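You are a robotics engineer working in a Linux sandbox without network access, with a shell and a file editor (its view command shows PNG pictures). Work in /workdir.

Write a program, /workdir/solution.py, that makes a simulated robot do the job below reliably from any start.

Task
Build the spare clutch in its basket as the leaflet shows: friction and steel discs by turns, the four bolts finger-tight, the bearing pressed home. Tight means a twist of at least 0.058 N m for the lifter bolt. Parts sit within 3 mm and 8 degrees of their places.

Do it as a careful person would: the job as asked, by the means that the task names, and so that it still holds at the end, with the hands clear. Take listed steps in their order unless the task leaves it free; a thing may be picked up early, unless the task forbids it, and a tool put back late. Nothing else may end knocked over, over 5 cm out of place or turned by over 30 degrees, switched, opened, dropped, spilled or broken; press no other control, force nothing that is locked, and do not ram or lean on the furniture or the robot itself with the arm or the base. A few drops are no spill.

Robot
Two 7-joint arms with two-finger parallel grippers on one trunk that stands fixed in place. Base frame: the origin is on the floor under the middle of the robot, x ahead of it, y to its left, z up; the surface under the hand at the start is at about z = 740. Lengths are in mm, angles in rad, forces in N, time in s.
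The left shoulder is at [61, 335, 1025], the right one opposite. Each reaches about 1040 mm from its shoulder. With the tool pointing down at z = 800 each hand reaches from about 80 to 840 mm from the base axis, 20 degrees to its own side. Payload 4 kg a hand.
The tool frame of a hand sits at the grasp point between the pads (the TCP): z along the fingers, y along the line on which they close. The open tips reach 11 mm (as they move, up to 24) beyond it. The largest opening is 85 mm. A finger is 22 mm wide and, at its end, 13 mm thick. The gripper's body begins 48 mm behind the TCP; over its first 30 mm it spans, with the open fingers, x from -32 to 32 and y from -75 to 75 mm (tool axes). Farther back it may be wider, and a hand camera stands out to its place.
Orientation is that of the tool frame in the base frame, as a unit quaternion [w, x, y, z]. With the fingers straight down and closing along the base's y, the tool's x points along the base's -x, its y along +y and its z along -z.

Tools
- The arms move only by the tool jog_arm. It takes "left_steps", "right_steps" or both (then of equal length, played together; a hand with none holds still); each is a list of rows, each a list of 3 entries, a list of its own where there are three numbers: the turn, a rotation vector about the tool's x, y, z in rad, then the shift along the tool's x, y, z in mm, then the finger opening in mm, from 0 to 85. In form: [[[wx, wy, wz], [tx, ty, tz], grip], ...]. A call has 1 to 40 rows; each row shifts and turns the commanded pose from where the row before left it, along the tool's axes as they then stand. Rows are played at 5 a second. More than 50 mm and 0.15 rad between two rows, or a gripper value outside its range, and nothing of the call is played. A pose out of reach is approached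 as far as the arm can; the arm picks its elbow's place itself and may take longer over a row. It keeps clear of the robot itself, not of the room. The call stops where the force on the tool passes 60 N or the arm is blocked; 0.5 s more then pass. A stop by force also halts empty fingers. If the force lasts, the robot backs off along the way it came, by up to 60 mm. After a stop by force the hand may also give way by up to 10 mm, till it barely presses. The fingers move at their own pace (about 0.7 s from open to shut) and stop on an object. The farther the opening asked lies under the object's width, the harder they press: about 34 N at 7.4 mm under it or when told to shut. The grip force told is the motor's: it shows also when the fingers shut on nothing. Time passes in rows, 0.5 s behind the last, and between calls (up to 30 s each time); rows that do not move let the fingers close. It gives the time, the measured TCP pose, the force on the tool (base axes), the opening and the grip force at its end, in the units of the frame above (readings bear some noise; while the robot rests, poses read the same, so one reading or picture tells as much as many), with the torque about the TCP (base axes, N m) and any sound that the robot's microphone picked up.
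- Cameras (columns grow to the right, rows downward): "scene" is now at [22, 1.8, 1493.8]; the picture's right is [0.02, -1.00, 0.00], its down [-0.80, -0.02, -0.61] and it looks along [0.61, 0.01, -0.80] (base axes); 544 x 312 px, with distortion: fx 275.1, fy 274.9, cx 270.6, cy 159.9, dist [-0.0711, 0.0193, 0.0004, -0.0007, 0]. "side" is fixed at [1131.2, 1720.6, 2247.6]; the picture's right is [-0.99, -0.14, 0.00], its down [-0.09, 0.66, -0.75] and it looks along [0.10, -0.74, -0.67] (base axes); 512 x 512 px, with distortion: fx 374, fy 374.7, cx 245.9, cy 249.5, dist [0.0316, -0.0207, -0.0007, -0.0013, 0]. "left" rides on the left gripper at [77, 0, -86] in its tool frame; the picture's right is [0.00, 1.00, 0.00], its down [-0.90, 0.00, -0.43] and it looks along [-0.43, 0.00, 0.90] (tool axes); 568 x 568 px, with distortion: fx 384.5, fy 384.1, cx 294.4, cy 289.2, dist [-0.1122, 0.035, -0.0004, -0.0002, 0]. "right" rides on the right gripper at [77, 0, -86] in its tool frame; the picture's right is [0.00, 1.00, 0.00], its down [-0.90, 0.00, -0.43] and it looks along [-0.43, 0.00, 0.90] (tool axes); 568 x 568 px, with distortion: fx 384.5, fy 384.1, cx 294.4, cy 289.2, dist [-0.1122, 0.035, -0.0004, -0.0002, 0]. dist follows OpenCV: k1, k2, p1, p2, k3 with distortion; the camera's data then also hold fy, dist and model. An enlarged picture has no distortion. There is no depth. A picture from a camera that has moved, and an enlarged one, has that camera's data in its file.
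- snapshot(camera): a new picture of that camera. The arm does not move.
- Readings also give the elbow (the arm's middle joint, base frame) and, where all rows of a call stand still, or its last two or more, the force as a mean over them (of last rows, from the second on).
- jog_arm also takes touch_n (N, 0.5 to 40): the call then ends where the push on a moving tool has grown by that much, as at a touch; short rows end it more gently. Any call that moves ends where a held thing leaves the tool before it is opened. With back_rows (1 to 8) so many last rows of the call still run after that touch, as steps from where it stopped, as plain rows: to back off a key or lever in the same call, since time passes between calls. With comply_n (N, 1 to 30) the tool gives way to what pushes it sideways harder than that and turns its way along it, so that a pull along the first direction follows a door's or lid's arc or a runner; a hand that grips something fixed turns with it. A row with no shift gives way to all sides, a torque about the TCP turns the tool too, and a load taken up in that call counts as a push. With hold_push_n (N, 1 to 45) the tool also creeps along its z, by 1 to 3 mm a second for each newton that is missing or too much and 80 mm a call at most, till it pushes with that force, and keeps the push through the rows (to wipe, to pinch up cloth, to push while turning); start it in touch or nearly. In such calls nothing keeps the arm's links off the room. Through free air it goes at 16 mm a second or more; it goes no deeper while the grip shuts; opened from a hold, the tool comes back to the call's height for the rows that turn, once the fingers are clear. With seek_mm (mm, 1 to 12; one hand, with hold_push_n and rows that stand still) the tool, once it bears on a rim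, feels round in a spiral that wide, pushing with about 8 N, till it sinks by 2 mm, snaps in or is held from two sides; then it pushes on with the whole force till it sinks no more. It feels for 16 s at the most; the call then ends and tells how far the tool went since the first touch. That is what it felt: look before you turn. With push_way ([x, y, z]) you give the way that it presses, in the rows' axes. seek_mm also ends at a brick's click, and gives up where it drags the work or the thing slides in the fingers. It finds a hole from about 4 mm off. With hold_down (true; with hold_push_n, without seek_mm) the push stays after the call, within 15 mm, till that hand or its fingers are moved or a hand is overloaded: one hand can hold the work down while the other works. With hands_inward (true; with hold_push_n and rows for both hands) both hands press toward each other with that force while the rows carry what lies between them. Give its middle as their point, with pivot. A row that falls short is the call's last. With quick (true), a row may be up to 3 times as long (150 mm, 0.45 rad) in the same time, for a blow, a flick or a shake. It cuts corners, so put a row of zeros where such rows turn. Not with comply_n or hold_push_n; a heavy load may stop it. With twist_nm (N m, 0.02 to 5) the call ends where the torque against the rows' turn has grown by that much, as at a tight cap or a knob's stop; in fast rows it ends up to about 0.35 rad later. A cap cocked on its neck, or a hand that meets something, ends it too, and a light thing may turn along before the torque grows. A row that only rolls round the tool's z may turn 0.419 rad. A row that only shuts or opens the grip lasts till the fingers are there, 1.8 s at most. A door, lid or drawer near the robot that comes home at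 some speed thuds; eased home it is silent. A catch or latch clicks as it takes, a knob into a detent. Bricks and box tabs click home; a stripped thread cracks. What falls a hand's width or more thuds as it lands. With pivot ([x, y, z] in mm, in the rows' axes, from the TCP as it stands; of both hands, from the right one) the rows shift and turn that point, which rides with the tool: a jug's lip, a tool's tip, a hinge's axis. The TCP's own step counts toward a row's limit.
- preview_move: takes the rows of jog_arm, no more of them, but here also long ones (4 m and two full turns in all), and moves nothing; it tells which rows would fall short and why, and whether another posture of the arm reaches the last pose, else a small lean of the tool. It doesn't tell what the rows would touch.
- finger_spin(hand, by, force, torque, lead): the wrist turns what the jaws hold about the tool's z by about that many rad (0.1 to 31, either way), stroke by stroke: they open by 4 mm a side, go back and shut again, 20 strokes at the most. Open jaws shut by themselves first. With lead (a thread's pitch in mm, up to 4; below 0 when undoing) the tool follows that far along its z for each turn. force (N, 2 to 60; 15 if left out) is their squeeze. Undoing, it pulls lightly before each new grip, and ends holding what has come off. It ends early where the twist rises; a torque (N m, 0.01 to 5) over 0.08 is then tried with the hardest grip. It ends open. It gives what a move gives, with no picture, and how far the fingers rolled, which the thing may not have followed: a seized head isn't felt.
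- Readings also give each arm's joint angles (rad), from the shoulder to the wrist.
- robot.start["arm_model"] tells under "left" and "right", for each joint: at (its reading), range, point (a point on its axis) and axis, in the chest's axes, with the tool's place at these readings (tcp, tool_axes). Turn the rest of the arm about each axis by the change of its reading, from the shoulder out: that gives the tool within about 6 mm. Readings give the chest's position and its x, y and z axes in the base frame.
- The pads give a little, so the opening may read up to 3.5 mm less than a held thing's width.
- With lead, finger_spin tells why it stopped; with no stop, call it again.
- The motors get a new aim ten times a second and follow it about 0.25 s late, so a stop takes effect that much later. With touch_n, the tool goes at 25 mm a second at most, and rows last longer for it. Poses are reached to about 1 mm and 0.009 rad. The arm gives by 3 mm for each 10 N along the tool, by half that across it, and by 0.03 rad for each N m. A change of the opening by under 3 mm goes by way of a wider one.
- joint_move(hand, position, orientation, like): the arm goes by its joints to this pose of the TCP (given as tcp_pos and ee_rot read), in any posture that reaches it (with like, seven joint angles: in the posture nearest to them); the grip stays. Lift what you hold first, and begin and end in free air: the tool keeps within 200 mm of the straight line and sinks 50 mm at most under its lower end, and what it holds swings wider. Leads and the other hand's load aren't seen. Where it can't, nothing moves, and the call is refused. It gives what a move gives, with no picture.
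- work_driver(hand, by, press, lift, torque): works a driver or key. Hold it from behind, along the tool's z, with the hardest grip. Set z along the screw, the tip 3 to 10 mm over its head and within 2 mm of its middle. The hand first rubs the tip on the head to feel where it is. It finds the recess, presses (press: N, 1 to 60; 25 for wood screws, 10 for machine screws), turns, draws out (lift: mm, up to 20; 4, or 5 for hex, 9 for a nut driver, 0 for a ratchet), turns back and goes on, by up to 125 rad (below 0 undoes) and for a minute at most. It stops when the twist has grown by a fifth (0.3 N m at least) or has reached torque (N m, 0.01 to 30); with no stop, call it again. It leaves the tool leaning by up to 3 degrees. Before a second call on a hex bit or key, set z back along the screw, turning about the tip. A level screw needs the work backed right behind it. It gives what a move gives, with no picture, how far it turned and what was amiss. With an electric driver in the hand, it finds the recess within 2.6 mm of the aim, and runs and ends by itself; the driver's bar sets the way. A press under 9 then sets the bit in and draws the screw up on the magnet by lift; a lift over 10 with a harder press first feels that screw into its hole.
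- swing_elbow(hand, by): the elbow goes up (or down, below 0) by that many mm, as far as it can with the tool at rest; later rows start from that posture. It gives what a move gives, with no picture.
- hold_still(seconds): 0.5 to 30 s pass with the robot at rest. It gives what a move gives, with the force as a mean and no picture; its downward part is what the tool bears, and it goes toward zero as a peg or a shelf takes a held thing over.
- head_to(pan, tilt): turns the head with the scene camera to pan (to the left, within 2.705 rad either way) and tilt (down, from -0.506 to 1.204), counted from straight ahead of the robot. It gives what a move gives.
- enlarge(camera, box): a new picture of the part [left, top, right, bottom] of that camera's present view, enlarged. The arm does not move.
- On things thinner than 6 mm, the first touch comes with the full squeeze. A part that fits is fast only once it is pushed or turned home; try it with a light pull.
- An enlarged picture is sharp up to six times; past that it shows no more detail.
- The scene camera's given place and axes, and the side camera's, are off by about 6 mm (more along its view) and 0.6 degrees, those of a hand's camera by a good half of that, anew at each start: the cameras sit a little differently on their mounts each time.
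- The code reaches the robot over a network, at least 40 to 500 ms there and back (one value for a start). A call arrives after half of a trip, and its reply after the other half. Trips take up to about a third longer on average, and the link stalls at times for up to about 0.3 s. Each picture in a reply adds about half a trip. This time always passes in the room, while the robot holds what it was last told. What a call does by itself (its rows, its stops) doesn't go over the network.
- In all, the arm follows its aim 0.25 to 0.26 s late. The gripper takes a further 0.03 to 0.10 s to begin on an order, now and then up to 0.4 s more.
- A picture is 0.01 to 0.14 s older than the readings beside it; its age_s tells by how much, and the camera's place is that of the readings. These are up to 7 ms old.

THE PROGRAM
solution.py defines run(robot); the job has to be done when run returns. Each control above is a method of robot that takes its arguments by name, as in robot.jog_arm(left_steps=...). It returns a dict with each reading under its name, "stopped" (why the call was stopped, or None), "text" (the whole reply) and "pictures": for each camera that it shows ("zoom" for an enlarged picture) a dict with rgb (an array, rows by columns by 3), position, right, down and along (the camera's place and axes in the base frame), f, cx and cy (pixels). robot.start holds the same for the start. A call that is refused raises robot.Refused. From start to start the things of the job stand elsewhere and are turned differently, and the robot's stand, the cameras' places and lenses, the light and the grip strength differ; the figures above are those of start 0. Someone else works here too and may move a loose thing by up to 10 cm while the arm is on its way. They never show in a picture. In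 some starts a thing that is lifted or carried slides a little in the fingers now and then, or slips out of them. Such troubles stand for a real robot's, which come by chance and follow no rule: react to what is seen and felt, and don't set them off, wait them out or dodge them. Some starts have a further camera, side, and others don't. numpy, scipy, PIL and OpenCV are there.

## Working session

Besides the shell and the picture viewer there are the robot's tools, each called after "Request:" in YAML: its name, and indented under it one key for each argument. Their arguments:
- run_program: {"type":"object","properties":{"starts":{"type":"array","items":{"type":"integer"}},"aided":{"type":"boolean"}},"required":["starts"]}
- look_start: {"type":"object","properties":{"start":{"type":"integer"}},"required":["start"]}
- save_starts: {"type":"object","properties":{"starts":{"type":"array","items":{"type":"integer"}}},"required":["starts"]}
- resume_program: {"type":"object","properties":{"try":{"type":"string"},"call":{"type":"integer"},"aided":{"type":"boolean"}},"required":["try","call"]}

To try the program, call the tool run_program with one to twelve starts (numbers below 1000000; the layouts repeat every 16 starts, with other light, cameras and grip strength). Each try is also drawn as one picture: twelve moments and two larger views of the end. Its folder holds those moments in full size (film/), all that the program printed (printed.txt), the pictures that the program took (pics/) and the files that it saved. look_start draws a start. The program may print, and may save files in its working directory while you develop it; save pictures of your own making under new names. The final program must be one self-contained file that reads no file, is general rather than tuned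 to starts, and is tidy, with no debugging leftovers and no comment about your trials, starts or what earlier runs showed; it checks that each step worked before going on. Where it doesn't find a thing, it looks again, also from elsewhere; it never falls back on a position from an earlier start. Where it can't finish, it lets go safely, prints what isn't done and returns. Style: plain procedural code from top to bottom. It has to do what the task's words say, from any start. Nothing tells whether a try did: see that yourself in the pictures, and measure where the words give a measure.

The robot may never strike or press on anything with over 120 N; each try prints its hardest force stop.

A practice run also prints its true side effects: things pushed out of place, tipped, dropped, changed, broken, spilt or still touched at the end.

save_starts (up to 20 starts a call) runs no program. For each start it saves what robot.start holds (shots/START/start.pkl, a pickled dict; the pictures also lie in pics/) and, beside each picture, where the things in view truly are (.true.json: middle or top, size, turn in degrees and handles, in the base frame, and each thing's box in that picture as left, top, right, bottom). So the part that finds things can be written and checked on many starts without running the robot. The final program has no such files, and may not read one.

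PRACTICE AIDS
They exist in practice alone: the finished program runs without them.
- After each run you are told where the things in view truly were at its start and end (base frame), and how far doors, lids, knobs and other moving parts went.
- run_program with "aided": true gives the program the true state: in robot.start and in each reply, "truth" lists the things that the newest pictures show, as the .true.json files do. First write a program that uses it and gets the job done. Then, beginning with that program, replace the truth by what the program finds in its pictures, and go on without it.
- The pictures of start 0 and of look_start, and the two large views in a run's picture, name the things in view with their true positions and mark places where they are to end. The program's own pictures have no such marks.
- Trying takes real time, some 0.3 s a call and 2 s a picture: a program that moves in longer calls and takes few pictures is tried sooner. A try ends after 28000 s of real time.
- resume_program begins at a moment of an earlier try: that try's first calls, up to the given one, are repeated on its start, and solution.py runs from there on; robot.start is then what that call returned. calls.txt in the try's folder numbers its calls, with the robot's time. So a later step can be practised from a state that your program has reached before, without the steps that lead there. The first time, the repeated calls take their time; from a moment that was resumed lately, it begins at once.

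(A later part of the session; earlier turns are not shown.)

```bash
cd /workdir; ls; wc -l src/*.py tools/*; cat tools/build.sh; cat src/10_head.py src/20_shapes.py src/25_parts.py
```

```text
__pycache__
out
pics
runs
shots
solution.py
src
start0
tools
   80 src/10_head.py
   91 src/20_shapes.py
   97 src/25_parts.py
  157 src/30_vision.py
  249 src/40_arm.py
  118 src/50_look.py
  153 src/55_find.py
  171 src/60_grasp.py
  164 src/70_job.py
  126 tools/base.py
    2 tools/build.sh
   27 tools/collect.py
   84 tools/dbg.py
  113 tools/devtail.py
   67 tools/fake.py
   18 tools/geo.py
    6 tools/hdr.py
   10 tools/kin.py
   25 tools/layouts.py
    3 tools/lg.sh
   19 tools/mont.py
    6 tools/resume.sh
   14 tools/sv.py
    9 tools/tile.py
 1809 total
#!/bin/sh
cd /workdir; cat src/[1-8]*.py "$@" > solution.py; python -m py_compile solution.py
"""Builds the spare clutch in its basket, in the order that the leaflet shows.

Lengths are in mm and poses are 4 x 4 matrices.  A part's own frame has its
origin in the middle of its underside and z along its axis; the bench frame is
the basket's, with its origin on the table top.
"""
import cv2
import numpy as np
from scipy.optimize import least_squares
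from scipy.spatial.transform import Rotation

HANDS = ('left', 'right')
state = {}


class Trouble(Exception):
    """A step did not work out."""


# ---------------------------------------------------------------- poses

def shift(x=0.0, y=0.0, z=0.0):
    pose = np.eye(4)
    pose[:3, 3] = x, y, z
    return pose


def screw(move):
    """The pose for a shift followed by a rotation vector, six numbers in all."""
    pose = shift(*move[:3])
    pose[:3, :3] = cv2.Rodrigues(np.array(move[3:6], float))[0]
    return pose


def turn(axis, degrees):
    return screw(np.radians(degrees) * np.eye(6)[3 + 'xyz'.index(axis)])


def inverse(pose):
    return np.linalg.inv(pose)


def moved(pose, points):
    return np.asarray(points, float) @ pose[:3, :3].T + pose[:3, 3]


def placed(pose, position):
    """The pose with its origin put at the position."""
    return shift(*(position - pose[:3, 3])) @ pose


def about(pose, move):
    """The pose shifted and turned along the base axes, about its own origin."""
    return placed(screw(move) @ pose, pose[:3, 3] + move[:3])


def rotation_vector(pose):
    return Rotation.from_matrix(pose[..., :3, :3]).as_rotvec()


def lean(pose):
    """Degrees between the pose's z and the vertical."""
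    return np.degrees(np.arccos(np.clip(pose[2, 2], -1, 1)))


def heading(pose):
    return np.degrees(np.arctan2(pose[1, 0] - pose[0, 1], pose[0, 0] + pose[1, 1]))


def wrapped(degrees, period):
    return (degrees + period / 2) % period - period / 2


def apart(a, b):
    """Level distance between the origins of two poses."""
    return np.hypot(*(a[:2, 3] - b[:2, 3]))


DOWN = turn('y', 180)


# ---------------------------------------------------------------- shapes

CELL = 0.2


def circle(radius, x=0.0, y=0.0, corners=72, first=0.0):
    angles = np.radians(first + np.arange(corners) * 360 / corners)
    return np.c_[x + radius * np.cos(angles), y + radius * np.sin(angles)]


def repeated(outline, times):
    """The closed outline that this piece makes when it is repeated round the axis."""
    piece = np.c_[outline, np.zeros(len(outline))]
    return np.vstack([moved(turn('z', 360 * k / times), piece)[:, :2] for k in range(times)])


def toothed(inner, outer, width, teeth):
    """A circle with square teeth (or slots, where outer is the smaller radius)."""
    root = np.arcsin(width / 2 / inner)
    angles = np.linspace(root, 2 * np.pi / teeth - root, 7)
    tip = np.sqrt(outer ** 2 - width ** 2 / 4)
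    return repeated(np.vstack([[[tip, -width / 2], [tip, width / 2]],
                               inner * np.c_[np.cos(angles), np.sin(angles)]]), teeth)


def cells(shape, points):
    index = np.rint((points[..., :2] + shape['radius'] + 2) / CELL).astype(int)
    index = np.clip(index, 0, len(shape['top']) - 1)
    return index[..., 1], index[..., 0]


def shape_of(*layers, dull=()):
    """Height maps and edges of a part, given as (outline, bottom, top) painted one over another.

    The layers whose numbers are in dull hide what is behind them but show no edges to rely on.
    """
    radius = max(np.hypot(*outline.T).max() for outline, _, _ in layers)
    size = int((2 * radius + 4) / CELL) + 1
    shape = dict(radius=radius, height=max(top for _, _, top in layers), walls=[],
                 bottom=np.full((size, size), 999, np.float32), top=np.full((size, size), -999, np.float32))
    for outline, bottom, top in layers:
        corners = [np.rint((outline + radius + 2) / CELL * 16).astype(np.int32)]
        cv2.fillPoly(shape['bottom'], corners, bottom if top > bottom else 999, shift=4)
        cv2.fillPoly(shape['top'], corners, top if top > bottom else -999, shift=4)
    shape['spacing'] = np.clip(radius / 25, 0.5, 2.0)
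    rims = []
    for outline in [layer[0] for number, layer in enumerate(layers) if number not in dull]:
        sides = np.roll(outline, -1, 0) - outline
        run = np.r_[0, np.cumsum(np.hypot(*sides.T))]
        at = np.arange(0.5, int(run[-1] / shape['spacing'])) * run[-1] / int(run[-1] / shape['spacing'])
        side = np.searchsorted(run, at) - 1
        along = sides[side] / np.hypot(*sides[side].T)[:, None]
        points = outline[side] + along * (at - run[side])[:, None]
        outward = 0.35 * np.c_[along[:, 1], -along[:, 0]]
        for face, sign in (('top', 1), ('bottom', -1)):
            inside, outside = (sign * shape[face][cells(shape, points + way * outward)] for way in (-1, 1))
            proud, sunk = np.maximum(inside, outside), np.minimum(inside, outside)
            for level, shows in ((proud, proud - sunk > 0.05), (sunk, (proud - sunk > 2.5) & (sunk > -999))):
                rims.append(np.c_[points, sign * level, along, 0 * level][shows])
        inside, outside = cells(shape, points - outward), cells(shape, points + outward)
        low, high = np.median(shape['bottom'][inside]), np.median(shape['top'][inside])
        around_low, around_high = np.median(shape['bottom'][outside]), np.median(shape['top'][outside])
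        for start, end in {(max(low, around_high), high), (low, min(high, around_low))}:
            if end - start > 4:
                shape['walls'].append((outline, np.arange(start + 1, end - 0.5, shape['spacing'])))
    shape['rims'] = np.vstack(rims)
    shape['top'] = cv2.erode(shape['top'], np.ones((3, 3)))
    shape['bottom'] = cv2.dilate(shape['bottom'], np.ones((3, 3)))
    return shape


def edges_seen(shape, eye):
    """Points and directions of the edges that show from the eye, all in the part's frame."""
    edges = [shape['rims']]
    for outline, levels in shape['walls']:
        side, sight = np.roll(outline, -1, 0) - outline, eye[:2] - outline
        facing = side[:, 0] * sight[:, 1] > side[:, 1] * sight[:, 0]
        for x, y in outline[facing != np.roll(facing, 1)]:
            edges.append([[x, y, z, 0, 0, 1] for z in levels])
    edges = np.vstack(edges)
    sight = eye - edges[:, :3]
    sight /= np.linalg.norm(sight, axis=1, keepdims=True)
    depth = np.where(sight[:, 2] > 0, shape['height'] - edges[:, 2], edges[:, 2])
    length = np.clip(depth / (np.abs(sight[:, 2]) + 1e-6), 1, 2 * shape['radius'] + shape['height'])
    probes = edges[:, None, :3] + sight[:, None] * np.linspace(0.7, length, 22).T[..., None]
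    cell = cells(shape, probes)
    covered = (probes[..., 2] < shape['top'][cell] - 0.1) & (probes[..., 2] > shape['bottom'][cell] + 0.1)
    edges = edges[~covered.any(1) & (np.abs((sight * edges[:, 3:]).sum(1)) < 0.97)]
    return edges[:, :3], edges[:, 3:]



# ---------------------------------------------------------------- the parts

def ring(radii, levels, corners=36):
    return np.vstack([np.c_[circle(radius, corners=corners), np.full(corners, level)]
                      for radius in radii for level in levels])


def resting(middle, period, step, *ways):
    """Poses of a part at rest, for ways given as (height of its middle, lean, degrees between headings)."""
    return [shift(z=height) @ turn('z', toward) @ turn('y', slope) @ turn('z', yaw) @ shift(z=-middle)
            for height, slope, between in ways for toward in range(0, 360, between) for yaw in range(0, period, step)]


def tip_reach(opening):
    """How far the fingertips stand out beyond the TCP."""
    return np.sqrt(57 ** 2 - (opening / 2 - 6) ** 2) - 33


def grips(width, opening, release, tips, tilts, slides=(0,), rises=(0,), climb=0, cost=0):
    """Ways to hold a part: the fingertips' middle at one of the poses in tips, the hand tilted about the line
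    on which it closes, slid along the pads or raised a little.  With tilt, the fingertips climb up the part.
    """
    return [dict(width=width, opening=opening, release=release, cost=cost + 0.25 * abs(tilt) + 0.8 * abs(slide) + 2 * higher,
                 tool=tip @ shift(z=higher + climb * np.tan(np.radians(abs(tilt)))) @ DOWN @ turn('y', tilt)
                 @ shift(slide, 0, -tip_reach(width)))
            for tip in tips for tilt in sorted({*tilts, *(-np.array(tilts))}, key=abs) for slide in slides for higher in rises]


def at_posts(radius, bottom, top):
    return [(circle(radius, x, y, 24), bottom, top) for x, y in POSTS]


POSTS = circle(27, corners=4, first=45)
TILTS, SLIDES = (0, 12, 24, 36, 48), (0, -3.5, 3.5, -7, 7)
RED, ORANGE, SEAL, GOLD, BLUE = (1, -0.27), (1, -0.02), (1, -0.17), (1, 0.34), (-1, 0.0)
LEAFLET = shift(243) @ turn('y', 29)
BASE = np.array([[70, -75], [70, 75], [-70, 75], [-70, -75]])
LOBE = np.vstack([[[21, 0]], circle(9.45, *POSTS[0], corners=24, first=-22.5)[:10]])
POST_LAYERS = at_posts(5.5, 0, 40) + at_posts(3, 0, 25)
CENTRE_LAYERS = [(circle(52), 11, 13.7), (circle(39.1), 0, 4), (circle(13.2), 0, 24), (circle(8.6), 0, 0)]
ON_RACK = (13, 0, 360), (1, 0, 360), (8, 9, 45)

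# Each part has: its shape; a tint and the points that show it; the poses in which it may lie; the tubes
# (x, y, inner, outer, bottom, top) that fill it; its grips, which repeat every `period` degrees; the height of
# its seat; the height at which it enters; and how far above its seat it may be let go.
BASKET = dict(
    tint=RED, paint=np.array([[x, y, 6] for x in range(-66, 67, 6) for y in range(-72, 73, 6) if np.hypot(x, y) > 72]),
    shape=shape_of((BASE, 0, 6), (circle(66), 0, 30), (circle(60), 0, 60), (circle(52), 0, 38),
                   (circle(8.25), 0, 57.5), (circle(6.7), 0, 59.5),
                   *[(circle(5.7, x, y, 6, 30), 0, 10.7) for x in (-59, 59) for y in (-64, 64)], dull=(1, 2, 3)),
    tubes=[(0, 0, 0, 67, 0, 38), (0, 0, 54, 60, 0, 60), (0, 0, 0, 8.3, 0, 60)])
PLATE = dict(
    name='four-post plate', shape=shape_of((circle(52), 0, 5), (circle(8.6), 0, 0), *POST_LAYERS),
    tint=None, glimpse=0.3, paint=ring([48], [5]), lies=resting(20, 90, 6, (20, 0, 360)),
    tubes=[(0, 0, 0, 52, 0, 5)] + [(x, y, 0, 5.5, 0, 40) for x, y in POSTS],
    period=90, grips=grips(65, 78, 72, [shift(z=22) @ turn('z', 45)], TILTS[:3]), entry=60, drop=0, lean=2.5)
FRICTION = dict(
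    name='friction disc', shape=shape_of((toothed(53, 58, 11, 8), 0, 3), (circle(43.1), 0, 0)),
    tint=ORANGE, glimpse=0.8, paint=ring([46, 50], [3]), lies=resting(1.5, 45, 9, *ON_RACK), tubes=[(0, 0, 43, 58, 0, 3)],
    period=45, grips=grips(15, 27, 23, [shift(0, side * 49.8, -1) for side in (-1, 1)], (0, 6, 12), rises=(0, 1.3)),
    entry=60, drop=22, lean=2.5)
STEEL = dict(
    name='steel disc', shape=shape_of((circle(52.9), 0, 1.6), (circle(42), 0, 0)),
    tint=None, glimpse=0.3, paint=ring([48], [1.6]), lies=resting(0.8, 15, 15, *ON_RACK), tubes=[(0, 0, 42, 53, 0, 1.6)],
    period=15, grips=grips(11, 23, 19, [shift(0, side * 46.8, -1.4) for side in (-1, 1)], (0, 6, 12), rises=(0, 1.4)),
    entry=60, drop=20, lean=2.5)
CENTRE = dict(
    name='clutch centre', shape=shape_of(*CENTRE_LAYERS, *at_posts(6.25, 0, 0)),
    tint=None, glimpse=0.3, paint=ring([46], [14]), lies=resting(12, 90, 6, (12, 0, 360)),
    tubes=[(0, 0, 0, 52, 0, 4), (0, 0, 39, 52, 0, 14), (0, 0, 0, 13.2, 0, 24)],
    period=90, grips=grips(26.5, 42, 34, [shift(z=12)], TILTS[:3], SLIDES), entry=78, drop=3, lean=2.5)
CORE = dict(shape=shape_of(*CENTRE_LAYERS, *at_posts(5.5, 0, 34), *at_posts(3, 0, 19)), tubes=[])
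SPRING = dict(
    name='spring', shape=shape_of((circle(8.85, corners=36), 0, 32), (circle(6.4, corners=36), 0, 0)),
    tint=BLUE, glimpse=0.8, paint=ring([7.5], [4, 12, 20, 28], 12), lies=resting(16, 15, 15, (16, 0, 360), (9, 90, 15)),
    tubes=[(0, 0, 0, 9, 0, 32)],
    period=15, grips=grips(17.5, 32, 24, [shift(z=22)], TILTS, SLIDES, (0, 3)), entry=78, drop=14, lean=7)
LIFTER = dict(
    name='lifter plate', shape=shape_of((repeated(LOBE, 4), 5, 9), (circle(14.9), 0, 3), (circle(10), 0, 0), *at_posts(3.45, 0, 0)),
    tint=GOLD, glimpse=0.8, paint=np.vstack([ring([18], [9], 16), ring([33], [9], 8)[1::2]]), lies=resting(4.5, 90, 6, (4.5, 0, 360)),
    tubes=[(0, 0, 0, 18, 0, 9)] + [(k * x, k * y, 0, radius, 5, 9) for x, y in POSTS for k, radius in ((1, 9.5), (0.6, 13))],
    period=90, grips=grips(51.3, 66, 60, [shift(z=3)], (0, 6, 12))
    + grips(72, 84, 80, [shift(z=4) @ turn('z', 45)], TILTS[:4], SLIDES, climb=1.5, cost=6), entry=80, drop=1, lean=3.5)
BOLT = dict(
    name='bolt', shape=shape_of((circle(6.4, corners=36), 11.6, 13.1), (circle(5.65, corners=6), 11.6, 21.3),
                                (circle(2.95, corners=24), 0, 21.3)),
    tint='dark', glimpse=0.6, paint=ring([3.5], [13, 16, 19], 8),
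    lies=resting(13, 60, 15, (13, 0, 360), (19, 0, 360)) + resting(13, 60, 30, (12, 25, 45), (6.4, 97, 15)),
    tubes=[(0, 0, 0, 6.4, 0, 13.1), (0, 0, 0, 5.7, 0, 21.3)],
    period=60, grips=grips(10, 24, 18, [shift(z=13.8)], TILTS, SLIDES, (0, 2.5), climb=3.5), entry=83, drop=3, lean=12)
BEARING = dict(
    name='bearing', shape=shape_of((circle(13.8), 0, 8), (circle(11.5), 0, 7.7), (circle(8.2), 0, 8), (circle(6), 0, 0)),
    tint=SEAL, glimpse=0.8, paint=ring([9.8], [8], 24), lies=resting(4, 15, 15, (4, 0, 360)), tubes=[(0, 0, 0, 14, 0, 8)],
    period=15, grips=grips(27, 42, 34, [shift(z=2.5)], TILTS[:4], SLIDES, climb=2), entry=84, drop=1, lean=25)
PARTS = CENTRE, PLATE, FRICTION, STEEL, LIFTER, SPRING, BEARING, BOLT
```

```bash
cd /workdir; cat src/30_vision.py
```

```text
# ---------------------------------------------------------------- pictures

def view_of(picture, hand=None):
    """A picture without distortion, with its camera's pose as the robot tells it."""
    rgb = picture['rgb']
    lens = np.array([[picture['f'], 0, picture['cx']], [0, picture.get('fy', picture['f']), picture['cy']], [0, 0, 1]])
    if 'dist' in picture:
        rgb = cv2.undistort(rgb, lens, np.array(picture['dist']))
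    camera = shift(*picture['position'])
    camera[:3, :3] = Rotation.from_matrix(np.c_[picture['right'], picture['down'], picture['along']]).as_matrix()
    image = cv2.GaussianBlur(rgb.astype(np.float32), (0, 0), 0.9) + 25
    return dict(image=image, lens=lens, told=camera, hand=hand, clear=np.ones(rgb.shape[:2], np.float32))


def camera_of(view):
    return view['told'] @ state['mount'].get(view['hand'], np.eye(4))


def pixels(view, points):
    """Where points of the camera's frame lie in the picture."""
    spots = points @ view['lens'].T
    return spots[..., :2] / np.maximum(spots[..., 2:], 1)


def sample(image, spots):
    spots = np.atleast_3d(spots).astype(np.float32)
    return cv2.remap(image, spots[..., 0], spots[..., 1], cv2.INTER_LINEAR, borderMode=cv2.BORDER_CONSTANT)


def outline_in(view, shape, in_camera):
    """The part's edges that this view shows: points, pixels, unit normals and pixels per mm."""
    points, along = edges_seen(shape, inverse(in_camera)[:3, 3])
    spots = pixels(view, moved(in_camera, points))
    along = pixels(view, moved(in_camera, points + 0.1 * along)) - spots
    normals = np.c_[-along[:, 1], along[:, 0]] / (np.hypot(*along.T)[:, None] + 1e-9)
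    shown = sample(view['clear'], spots[None])[0] > 0.99
    return points[shown], spots[shown], normals[shown], view['lens'][0, 0] / max(in_camera[2, 3], 50)


def nearest_edges(view, spots, normals, reach):
    """Pixels from each spot to the likeliest edge along its normal, and how distinct that edge is."""
    steps = np.linspace(-1.5 * reach, 1.5 * reach, 2 * int(max(6, 1.5 * reach)) + 1)
    line = spots[:, None] + normals[:, None] * steps[:, None]
    across, sideways = normals[:, None], np.c_[normals[:, 1], -normals[:, 0]][:, None]
    slope = sum(sample(view['image'], line + k * sideways + across) - sample(view['image'], line + k * sideways - across)
                for k in (-2, 0, 2)) / 3
    drift = sample(view['image'], line + sideways) - sample(view['image'], line - sideways)
    gain = (sample(view['clear'], line) > 0.99) / (sample(view['image'], line).mean((1, 2))[:, None] + 1)
    strength = gain * np.linalg.norm(slope, axis=2)
    clean = np.maximum(strength - gain * np.linalg.norm(drift, axis=2), 0)
    before, middle, after = strength[:, :-2], strength[:, 1:-1], strength[:, 2:]
    merit = np.sqrt(clean[:, 1:-1]) * np.exp(-0.7 * (steps[1:-1] / reach) ** 2) * ((middle > before) & (middle >= after))
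    rows, best = np.arange(len(spots)), merit.argmax(1)
    before, middle, after = before[rows, best], middle[rows, best], after[rows, best]
    miss = steps[best + 1] + (steps[1] - steps[0]) * 0.5 * (after - before) / np.maximum(2 * middle - before - after, 1e-6)
    clean = clean[rows, best + 1] * (merit[rows, best] > 0)
    return miss, clean ** 2 / (clean ** 2 + 0.04 ** 2)


def fit_edges(shape, views, in_camera, spread, reaches, start=0):
    """Adjusts the unknowns of in_camera(unknowns, view) until the part's edges lie on those of the views.

    Returns them and, for each view, the share of the edges that it bears out.
    """
    unknowns, count = start / spread, len(spread)
    for reach in reaches:
        rows = []
        for view in views:
            points, spots, normals, scale = outline_in(view, shape, in_camera(unknowns * spread, view))
            if len(points) < 12:
                return unknowns * spread, np.zeros(len(views))
            miss, weight = nearest_edges(view, spots, normals, max(reach * scale, 2.0))
            slopes = [((pixels(view, moved(in_camera((unknowns + nudge) * spread, view), points)) - spots) * normals).sum(1)
                      for nudge in 1e-3 * np.eye(count)]
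            rows.append(np.c_[np.transpose(slopes) * 1e3 / scale, miss / scale, weight,
                              np.full(len(miss), max(reach / 2.5, 0.8 / scale))])
        slopes, (miss, weight, tolerance) = np.vstack(rows)[:, :count], np.vstack(rows)[:, count:].T
        step = np.zeros(count)
        for widen in (2, 1, 1, 1):
            trust = weight / (1 + ((miss - slopes @ step) / (widen * tolerance)) ** 2) ** 2 / (8 * tolerance ** 2)
            step = np.linalg.solve(slopes.T * trust @ slopes + np.eye(count), slopes.T * trust @ miss - unknowns)
        unknowns += step
    support = [np.mean(row[:, -2] * np.exp(-0.25 * ((row[:, -3] - row[:, :count] @ step) / row[:, -1]) ** 2)) for row in rows]
    return unknowns * spread, np.array(support)


def tinted(image, tint, pitch):
    """How much each pixel looks like the tint: a hue, given as (warm or cold, greenness), or a small 'dark' spot."""
    warmth = image[..., 0] - image[..., 2]
    if tint == 'dark':
        light, half = image.max(2), int(14 / pitch)
        ends = np.rint(circle(half, half, half, 12)).astype(int).tolist()
        lines = [cv2.line(np.zeros((2 * half + 1,) * 2, np.uint8), a, b, 1) for a, b in zip(ends, ends[6:])]
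        shade = np.min([cv2.morphologyEx(light, cv2.MORPH_BLACKHAT, line, borderType=cv2.BORDER_REPLICATE) for line in lines], 0)
        return np.clip((shade - 0.05) / 0.25, 0, 1) * np.exp(-(warmth / 0.4) ** 4)
    greenness = image[..., 1] - (image[..., 0] + image[..., 2]) / 2
    return np.clip((tint[0] * warmth - 0.2) / 0.2, 0, 1) * np.exp(-((greenness - tint[0] * tint[1] * warmth) / 0.09) ** 2)


def plan_of(view, corner, size, pitch, tint):
    """The view laid on a level square from this corner: two layers of edge directions and one of the tint."""
    to_camera = inverse(camera_of(view))
    lay = view['lens'] @ np.c_[to_camera[:3, :2] * pitch, moved(to_camera, corner)]
    shrink = pitch * view['lens'][0, 0] / max((lay @ [size / 2, size / 2, 1])[2], 50)
    image = cv2.GaussianBlur(view['image'], (0, 0), 0.45 * shrink) if shrink > 1.5 else view['image']
    image, clear = (cv2.warpPerspective(layer, lay, (size, size), flags=cv2.INTER_LINEAR | cv2.WARP_INVERSE_MAP)
                    for layer in (np.log(image), view['clear']))
    clear = (cv2.erode(clear, np.ones((3, 3))) > 0.99).astype(np.float32)
    gx, gy = cv2.Scharr(image, -1, 1, 0) / 16, cv2.Scharr(image, -1, 0, 1) / 16
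    energy = (gx * gx + gy * gy).sum(2) + 0.15 ** 2
    colour = tinted(image, tint, pitch) if tint else 0 * clear
    layers = np.dstack([(gx * gx - gy * gy).sum(2) / energy, 2 * (gx * gy).sum(2) / energy, colour])
    return cv2.GaussianBlur(layers * clear[..., None], (0, 0), 0.7)


def on_level(view, points, centre):
    """Where the camera sees the points on the level plane through the centre, counted from there."""
    eye = camera_of(view)[:3, 3]
    return (eye + (points - eye) * (centre[2] - eye[2]) / (points[:, 2:] - eye[2]) - centre)[:, :2]


def sweep(part, views, poses, reach, pitch):
    """Slides the part level from each of the poses, by up to reach, over the views.

    Returns a square of scores for each pose, and the shift that belongs to each of its rows and columns.
    """
    shape = part['shape']
    centre = np.mean([moved(pose, [0, 0, 0.6 * shape['height']]) for pose in poses], 0)
    steps, margin = int(reach / pitch), int((shape['radius'] + 0.8 * shape['height'] + 6) / pitch)
    scores = np.zeros((len(poses), 2 * steps + 1, 2 * steps + 1), np.float32)
    for view in views:
        plan = plan_of(view, centre - pitch * (steps + margin) * np.array([1, 1, 0]), 2 * (steps + margin) + 1,
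                       pitch, part['tint'])
        for score, pose in zip(scores, poses):
            points, along = edges_seen(shape, (inverse(pose) @ camera_of(view))[:3, 3])
            spots, ahead, paint = (on_level(view, moved(pose, marks), centre) / pitch + margin
                                   for marks in (points, points + 0.1 * along, part['paint']))
            way = 2 * np.arctan2(*(ahead - spots).T[::-1])
            marks = [(spots, -np.cos(way)), (spots, -np.sin(way)), (paint, 1.0)]
            stencil = np.zeros((2 * margin + 1, 2 * margin + 1, 3), np.float32)
            for layer, (spots, weight) in enumerate(marks):
                column, row = np.clip(np.rint(spots).astype(int), 0, 2 * margin).T
                np.add.at(stencil, (row, column, layer), weight / len(spots))
            score += cv2.matchTemplate(plan, stencil, cv2.TM_CCORR) / len(views)
    return scores, (np.arange(2 * steps + 1) - steps) * pitch


def best_matches(part, views, poses, reach, pitch):
    """Each of the poses slid to where it matches best, with its score, the best first."""
    scores, offsets = sweep(part, views, poses, reach, pitch)
    matches = []
    for score, pose in zip(scores, poses):
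        row, column = np.unravel_index(score.argmax(), score.shape)
        matches.append((score.max(), shift(offsets[column], offsets[row]) @ pose))
    return sorted(matches, key=lambda match: -match[0])
```

```bash
cd /workdir; cat src/40_arm.py
```

```text
# ---------------------------------------------------------------- the arms

def call(control, **arguments):
    reply = getattr(state['robot'], control)(**arguments)
    state['now'].update(reply)
    return reply


def tool_pose(hand):
    pose = shift(*state['now'][hand + '_tcp_pos'] + state['bias'][hand])
    pose[:3, :3] = Rotation.from_quat(np.roll(state['now'][hand + '_ee_rot'], -1)).as_matrix()
    return pose


def opening_of(hand):
    return float(np.clip(state['now'][hand + '_grip_width'], 0, 85))


def angles_of(hand):
    return np.array(state['now'][hand + '_joint angles'])


def arm_at(hand, angles):
    """Tool poses, joint places and joint axes for rows of joint angles."""
    model = state['model'][hand]
    pose = np.tile(state['chest'], (len(angles), 1, 1))
    places, axes = [], []
    for axis, point, at, angle in zip(model['axis'], model['point'], model['at'], angles.T):
        axis = np.array(axis) / np.linalg.norm(axis)
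        places.append(pose[:, :3, :3] @ point + pose[:, :3, 3])
        axes.append(pose[:, :3, :3] @ axis)
        joint = np.tile(np.eye(4), (len(angles), 1, 1))
        joint[:, :3, :3] = Rotation.from_rotvec(np.outer(angle - at, axis)).as_matrix()
        joint[:, :3, 3] = point - joint[:, :3, :3] @ point
        pose = pose @ joint
    tool = shift(*model['tcp'])
    tool[:3, :3] = Rotation.from_matrix(np.transpose(model['tool_axes'])).as_matrix()
    return pose @ tool, np.stack(places, 1), np.stack(axes, 1)


def postures(hand, goals):
    """Joint angles, elbow straight up, for each tool pose, and whether they reach it with some room to spare."""
    goals = np.reshape(goals, (-1, 4, 4))
    _, places, axes = arm_at(hand, np.zeros((1, 7)))
    outward = goals[:, :3, 3] - 310 * goals[:, :3, 2] - places[0, 0]
    angles = np.tile([0, 0.7, 0, 1.3, 0, 1.1, 0], (len(goals), 1))
    angles[:, 0] = np.sign(axes[0, 0, 2]) * np.arctan2(outward[:, 1], outward[:, 0])
    tools, _, axes = arm_at(hand, angles)
    offset = np.linalg.inv(tools) @ goals
    angles[:, 6] = np.sign(axes[0, 6] @ tools[0, :3, 2]) * np.arctan2(offset[:, 1, 0] - offset[:, 0, 1],
                                                                     offset[:, 0, 0] + offset[:, 1, 1])
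    for _ in range(18):
        tools, places, axes = arm_at(hand, angles)
        error = np.c_[goals[:, :3, 3] - tools[:, :3, 3], 300 * rotation_vector(goals @ np.linalg.inv(tools))]
        slopes = np.dstack([np.cross(axes, tools[:, None, :3, 3] - places), 300 * axes])
        slopes[:, 2] = 0
        step = np.linalg.solve(slopes @ slopes.transpose(0, 2, 1) + 100 * np.eye(7), slopes @ error[..., None])[..., 0]
        angles += step / np.maximum(1, np.abs(step).max(1, keepdims=True) / 0.4)
    angles = np.radians(wrapped(np.degrees(angles), 360))
    limits = np.array(state['model'][hand]['range']) + [0.1, -0.1]
    limits[3, 0] = 0.45
    return angles, (np.linalg.norm(error, axis=1) < 1) & ((angles > limits[:, 0]) & (angles < limits[:, 1])).all(1)


def hand_balls(opening):
    """Balls (x, y, z, radius in the tool frame) that fill the hand; the big ones include a margin."""
    half, tip = opening / 2, tip_reach(opening)
    balls = [(x, side * (half + y), tip - z, 2) for side in (-1, 1) for x in (-9, -3, 3, 9) for y in (2, 6.5, 11)
             for z in (2, 12, 24)]
    balls += [(0, side * y, z, radius) for side in (-1, 1)
              for y, z, radius in ((half + 12, tip - 48, 20), (48, -52, 26), (45, -82, 28))]
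    balls += [(85, 0, -95, 30), (-45, 0, -100, 28), (-45, 0, -122, 28), (0, 0, -85, 42)]
    return np.array(balls + [(0, 0, z, 54) for z in (-135, -190, -250, -310)])


def block(pose, x, y, top):
    """An obstacle: a box over these ranges of the pose's x and y, from its z = 0 up to top."""
    return inverse(pose @ shift(np.mean(x), np.mean(y))), np.array([np.ptp(x), np.ptp(y)]) / 2, 0, 0, top


def tube(pose, inner, outer, top):
    """An obstacle: a tube round the pose's z."""
    return inverse(pose), np.zeros(2), inner, outer, top


def clearances(tools, balls, obstacles):
    """For each tool pose, the gap between the balls that ride with it and each obstacle."""
    centres = balls[:, :3] @ tools[:, :3, :3].transpose(0, 2, 1) + tools[:, None, :3, 3]
    gaps = []
    for into, half, inner, outer, top in obstacles:
        points = moved(into, centres)
        beyond = np.abs(points[..., :2]) - half
        flat = np.linalg.norm(np.maximum(beyond, 0), axis=2) + np.minimum(beyond.max(2), 0)
        across = np.maximum(flat - outer, inner - flat if inner else -np.inf)
        along = np.maximum(points[..., 2] - top, -points[..., 2])
        gap = np.hypot(np.maximum(across, 0), np.maximum(along, 0)) + np.minimum(np.maximum(across, along), 0)
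        gaps.append((gap - balls[:, 3]).min(1))
    return np.transpose(gaps)


def surroundings():
    """The wall beside the bench, the partition behind it and the leaflet that leans there."""
    bench = state['bench']
    return [block(bench, (-900, 900), (-900, -585), 1500), block(bench, (450, 900), (-900, 900), 700),
            block(bench @ LEAFLET, (0, 150), (-215, 215), 305)]


def obstacles(but=None):
    """All that a hand must not touch: the surroundings, the bench with its racks and bolt block, and the parts."""
    bench = state['bench']
    fixed = [block(lifted(bench, -100), (-900, 900), (-900, 900), 100), block(bench, (-70, 70), (-75, 75), 11),
             block(bench, (-77, 77), (-402, -368), 16.5)]
    for x, y, half in ((-20, 250, 130), (150, 175, 204)):
        for side in (-1, 1):
            fixed += [block(bench @ shift(x + side * 31, y), (-4, 4), (-half, half), 12),
                      block(bench @ shift(x, y + side * (half - 4)), (-35, 35), (-4, 4), 12)]
    return surroundings() + fixed + [tube(thing['pose'] @ shift(x, y, bottom), inner, outer, top - bottom)
                                     for thing in state['things'] + state['built'] if thing is not but
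                                     for x, y, inner, outer, bottom, top in thing['part']['tubes']]


def airspace():
    """What a hand keeps out of on its way: the surroundings, the layer of loose parts and the clutch."""
    bench = state['bench']
    top = max(thing['pose'][2, 3] + thing['part']['shape']['height'] for thing in state['built']) - bench[2, 3]
    return surroundings() + [block(lifted(bench, -100), (-900, 900), (-900, 900), 142),
                             tube(bench, 0, 66, 60), tube(bench, 0, 38, top)]


def jog(hand, goal=None, opening=None, pace=30, **guards):
    """Moves the tool on a straight line, or works the fingers.  Returns why it was stopped, if it was."""
    start = state['aim'][hand]
    goal = start if goal is None else goal
    state['grip'][hand] = state['grip'][hand] if opening is None else float(np.clip(opening, 0, 85))
    way, turning = goal[:3, 3] - start[:3, 3], rotation_vector(inverse(start) @ goal)
    count = int(np.clip(np.ceil(max(np.linalg.norm(way) / pace, np.linalg.norm(turning) / 0.06)), 1, 40))
    rows = [[(turning / count).tolist(), (way / count @ (start @ screw([0, 0, 0, *turning * k / count]))[:3, :3]).tolist(),
             state['grip'][hand]] for k in range(count)]
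    stopped = call('jog_arm', **{hand + '_steps': rows}, **guards)['stopped']
    astray = np.linalg.norm(tool_pose(hand)[:3, 3] - goal[:3, 3]) > 5
    state['aim'][hand] = tool_pose(hand) if stopped or astray else goal
    return stopped


def swing(hand, goal, angles):
    """Moves the tool to the goal by the joints, which end near these angles.  Tells whether the arm knew a way."""
    quaternion = np.roll(Rotation.from_matrix(goal[:3, :3]).as_quat(), 1)
    try:
        stopped = call('joint_move', hand=hand, position=(goal[:3, 3] - state['bias'][hand]).tolist(),
                       orientation=quaternion.tolist(), like=angles.tolist())['stopped']
    except state['robot'].Refused:
        return False
    state['aim'][hand] = tool_pose(hand) if stopped else goal
    if stopped:
        raise Trouble(f'the {hand} arm was stopped on its way: {stopped}')
    return True


def settle(hand, goal, within=0.4):
    """Brings the tool, free of any contact, to a goal near by as closely as asked."""
    for attempt in range(7):
        error = tool_pose(hand)[:3, 3] - goal[:3, 3]
        twist = np.linalg.norm(rotation_vector(inverse(goal) @ tool_pose(hand)))
        if np.linalg.norm(error * [1, 1, 0.5]) + 15 * twist < within + 0.1 * attempt:
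            return
        if not swing(hand, goal, angles_of(hand)):
            jog(hand, goal, pace=4, touch_n=8)


def lifted(pose, height):
    return shift(z=height) @ pose


def rise(hand, height):
    stopped = jog(hand, lifted(state['aim'][hand], height), pace=12)
    if stopped:
        raise Trouble(f'the {hand} hand was stopped as it rose: {stopped}')


def load_balls(hand):
    """The hand's balls, with a ring of them round the foot of what it holds."""
    balls = hand_balls(opening_of(hand))
    if hand in state['held']:
        shape = state['held'][hand]['part']['shape']
        rim = moved(state['held'][hand]['in hand'], ring([shape['radius']], [0, shape['height']], 12))
        balls = np.vstack([balls, np.c_[rim, np.full(len(rim), 3)]])
    return balls


def route_gap(hand, stops, balls):
    """The least gap to the airspace's bounds on the way through these postures."""
    path = np.vstack([np.linspace(start, end, 16) for start, end in zip(stops, stops[1:])])
    tools, places, _ = arm_at(hand, path)
    elbows = np.array([shift(*place) for place in places[:, 3]])
    return min(clearances(tools, balls, airspace()).min(), clearances(elbows, np.array([[0, 0, 0, 60]]), airspace()).min())


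def above_all(pose, balls):
    """The pose raised, if need be, until the balls clear the loose parts and the clutch."""
    tools = np.array([lifted(pose, height) for height in range(0, 160, 4)])
    return tools[np.argmax(clearances(tools, balls, airspace()[3:]).min(1) > 10)]


def travel(hand, goal):
    """Takes the tool up out of the parts, and across by a clear route to the goal, or to just above it."""
    if state['active'] != hand:
        park(state['active'])
        state['active'] = hand
    balls = load_balls(hand)
    start, end = above_all(state['aim'][hand], balls), above_all(goal, balls)
    if not np.allclose(start, state['aim'][hand]):
        rise(hand, start[2, 3] - state['aim'][hand][2, 3])
    middle = (start[:3, 3] + end[:3, 3]) / 2
    routes = [[]] + [[lifted(end, height)] for height in (20, 45)] + [[lifted(start, height)] for height in (30, 60)]
    routes += [[placed(pose, middle + away)] for away in ([0, 0, 40], [-60, 40, 60], [-120, 90, 110]) for pose in (start, end)]
    routes += [[shift(-60, 60, 70) @ start, shift(-60, 60, 70) @ end]]
    angles, reached = postures(hand, [end] + [pose for route in routes for pose in route])
    if not reached[0]:
        raise Trouble(f'the {hand} arm does not reach')
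    wanted = min(5, clearances(np.array([start, end]), balls, airspace()).min() - 2)
    first = 1
    for route in routes:
        stops = [*angles[first:first + len(route)], angles[0]]
        if reached[first:first + len(route)].all() and route_gap(hand, [angles_of(hand)] + stops, balls) > wanted:
            if all(swing(hand, pose, posture) for pose, posture in zip(route + [end], stops)):
                break
        first += len(route)
    else:
        raise Trouble(f'no clear way for the {hand} arm')


def park(hand):
    """Takes the hand back beside its own shoulder, well above the bench."""
    side = 1 if hand == 'left' else -1
    state['active'] = hand
    spots = [shift(330, 20 + side * 350, state['bench'][2, 3] + 230) @ turn('z', yaw) @ DOWN for yaw in range(0, 360, 30)]
    travel(hand, spots[np.argmin(efforts(hand, spots, load_balls(hand), airspace()))])


def efforts(hand, goals, balls, around):
    """What each tool pose costs in joint travel, stretch and nearness to what is around; inf where it cannot be had."""
    gaps = clearances(np.array(goals), balls, around)
    free, costs = gaps.min(1) > -1.2, np.full(len(goals), np.inf)
    if free.any():
        angles, reached = postures(hand, np.array(goals)[free])
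        cost = 3 * np.abs(angles - angles_of(hand)).max(1) + 20 * np.maximum(0.7 - angles[:, 3], 0)
        costs[free] = np.where(reached, cost + (np.maximum(4 - gaps[free], 0) ** 2).sum(1), np.inf)
    return costs
```

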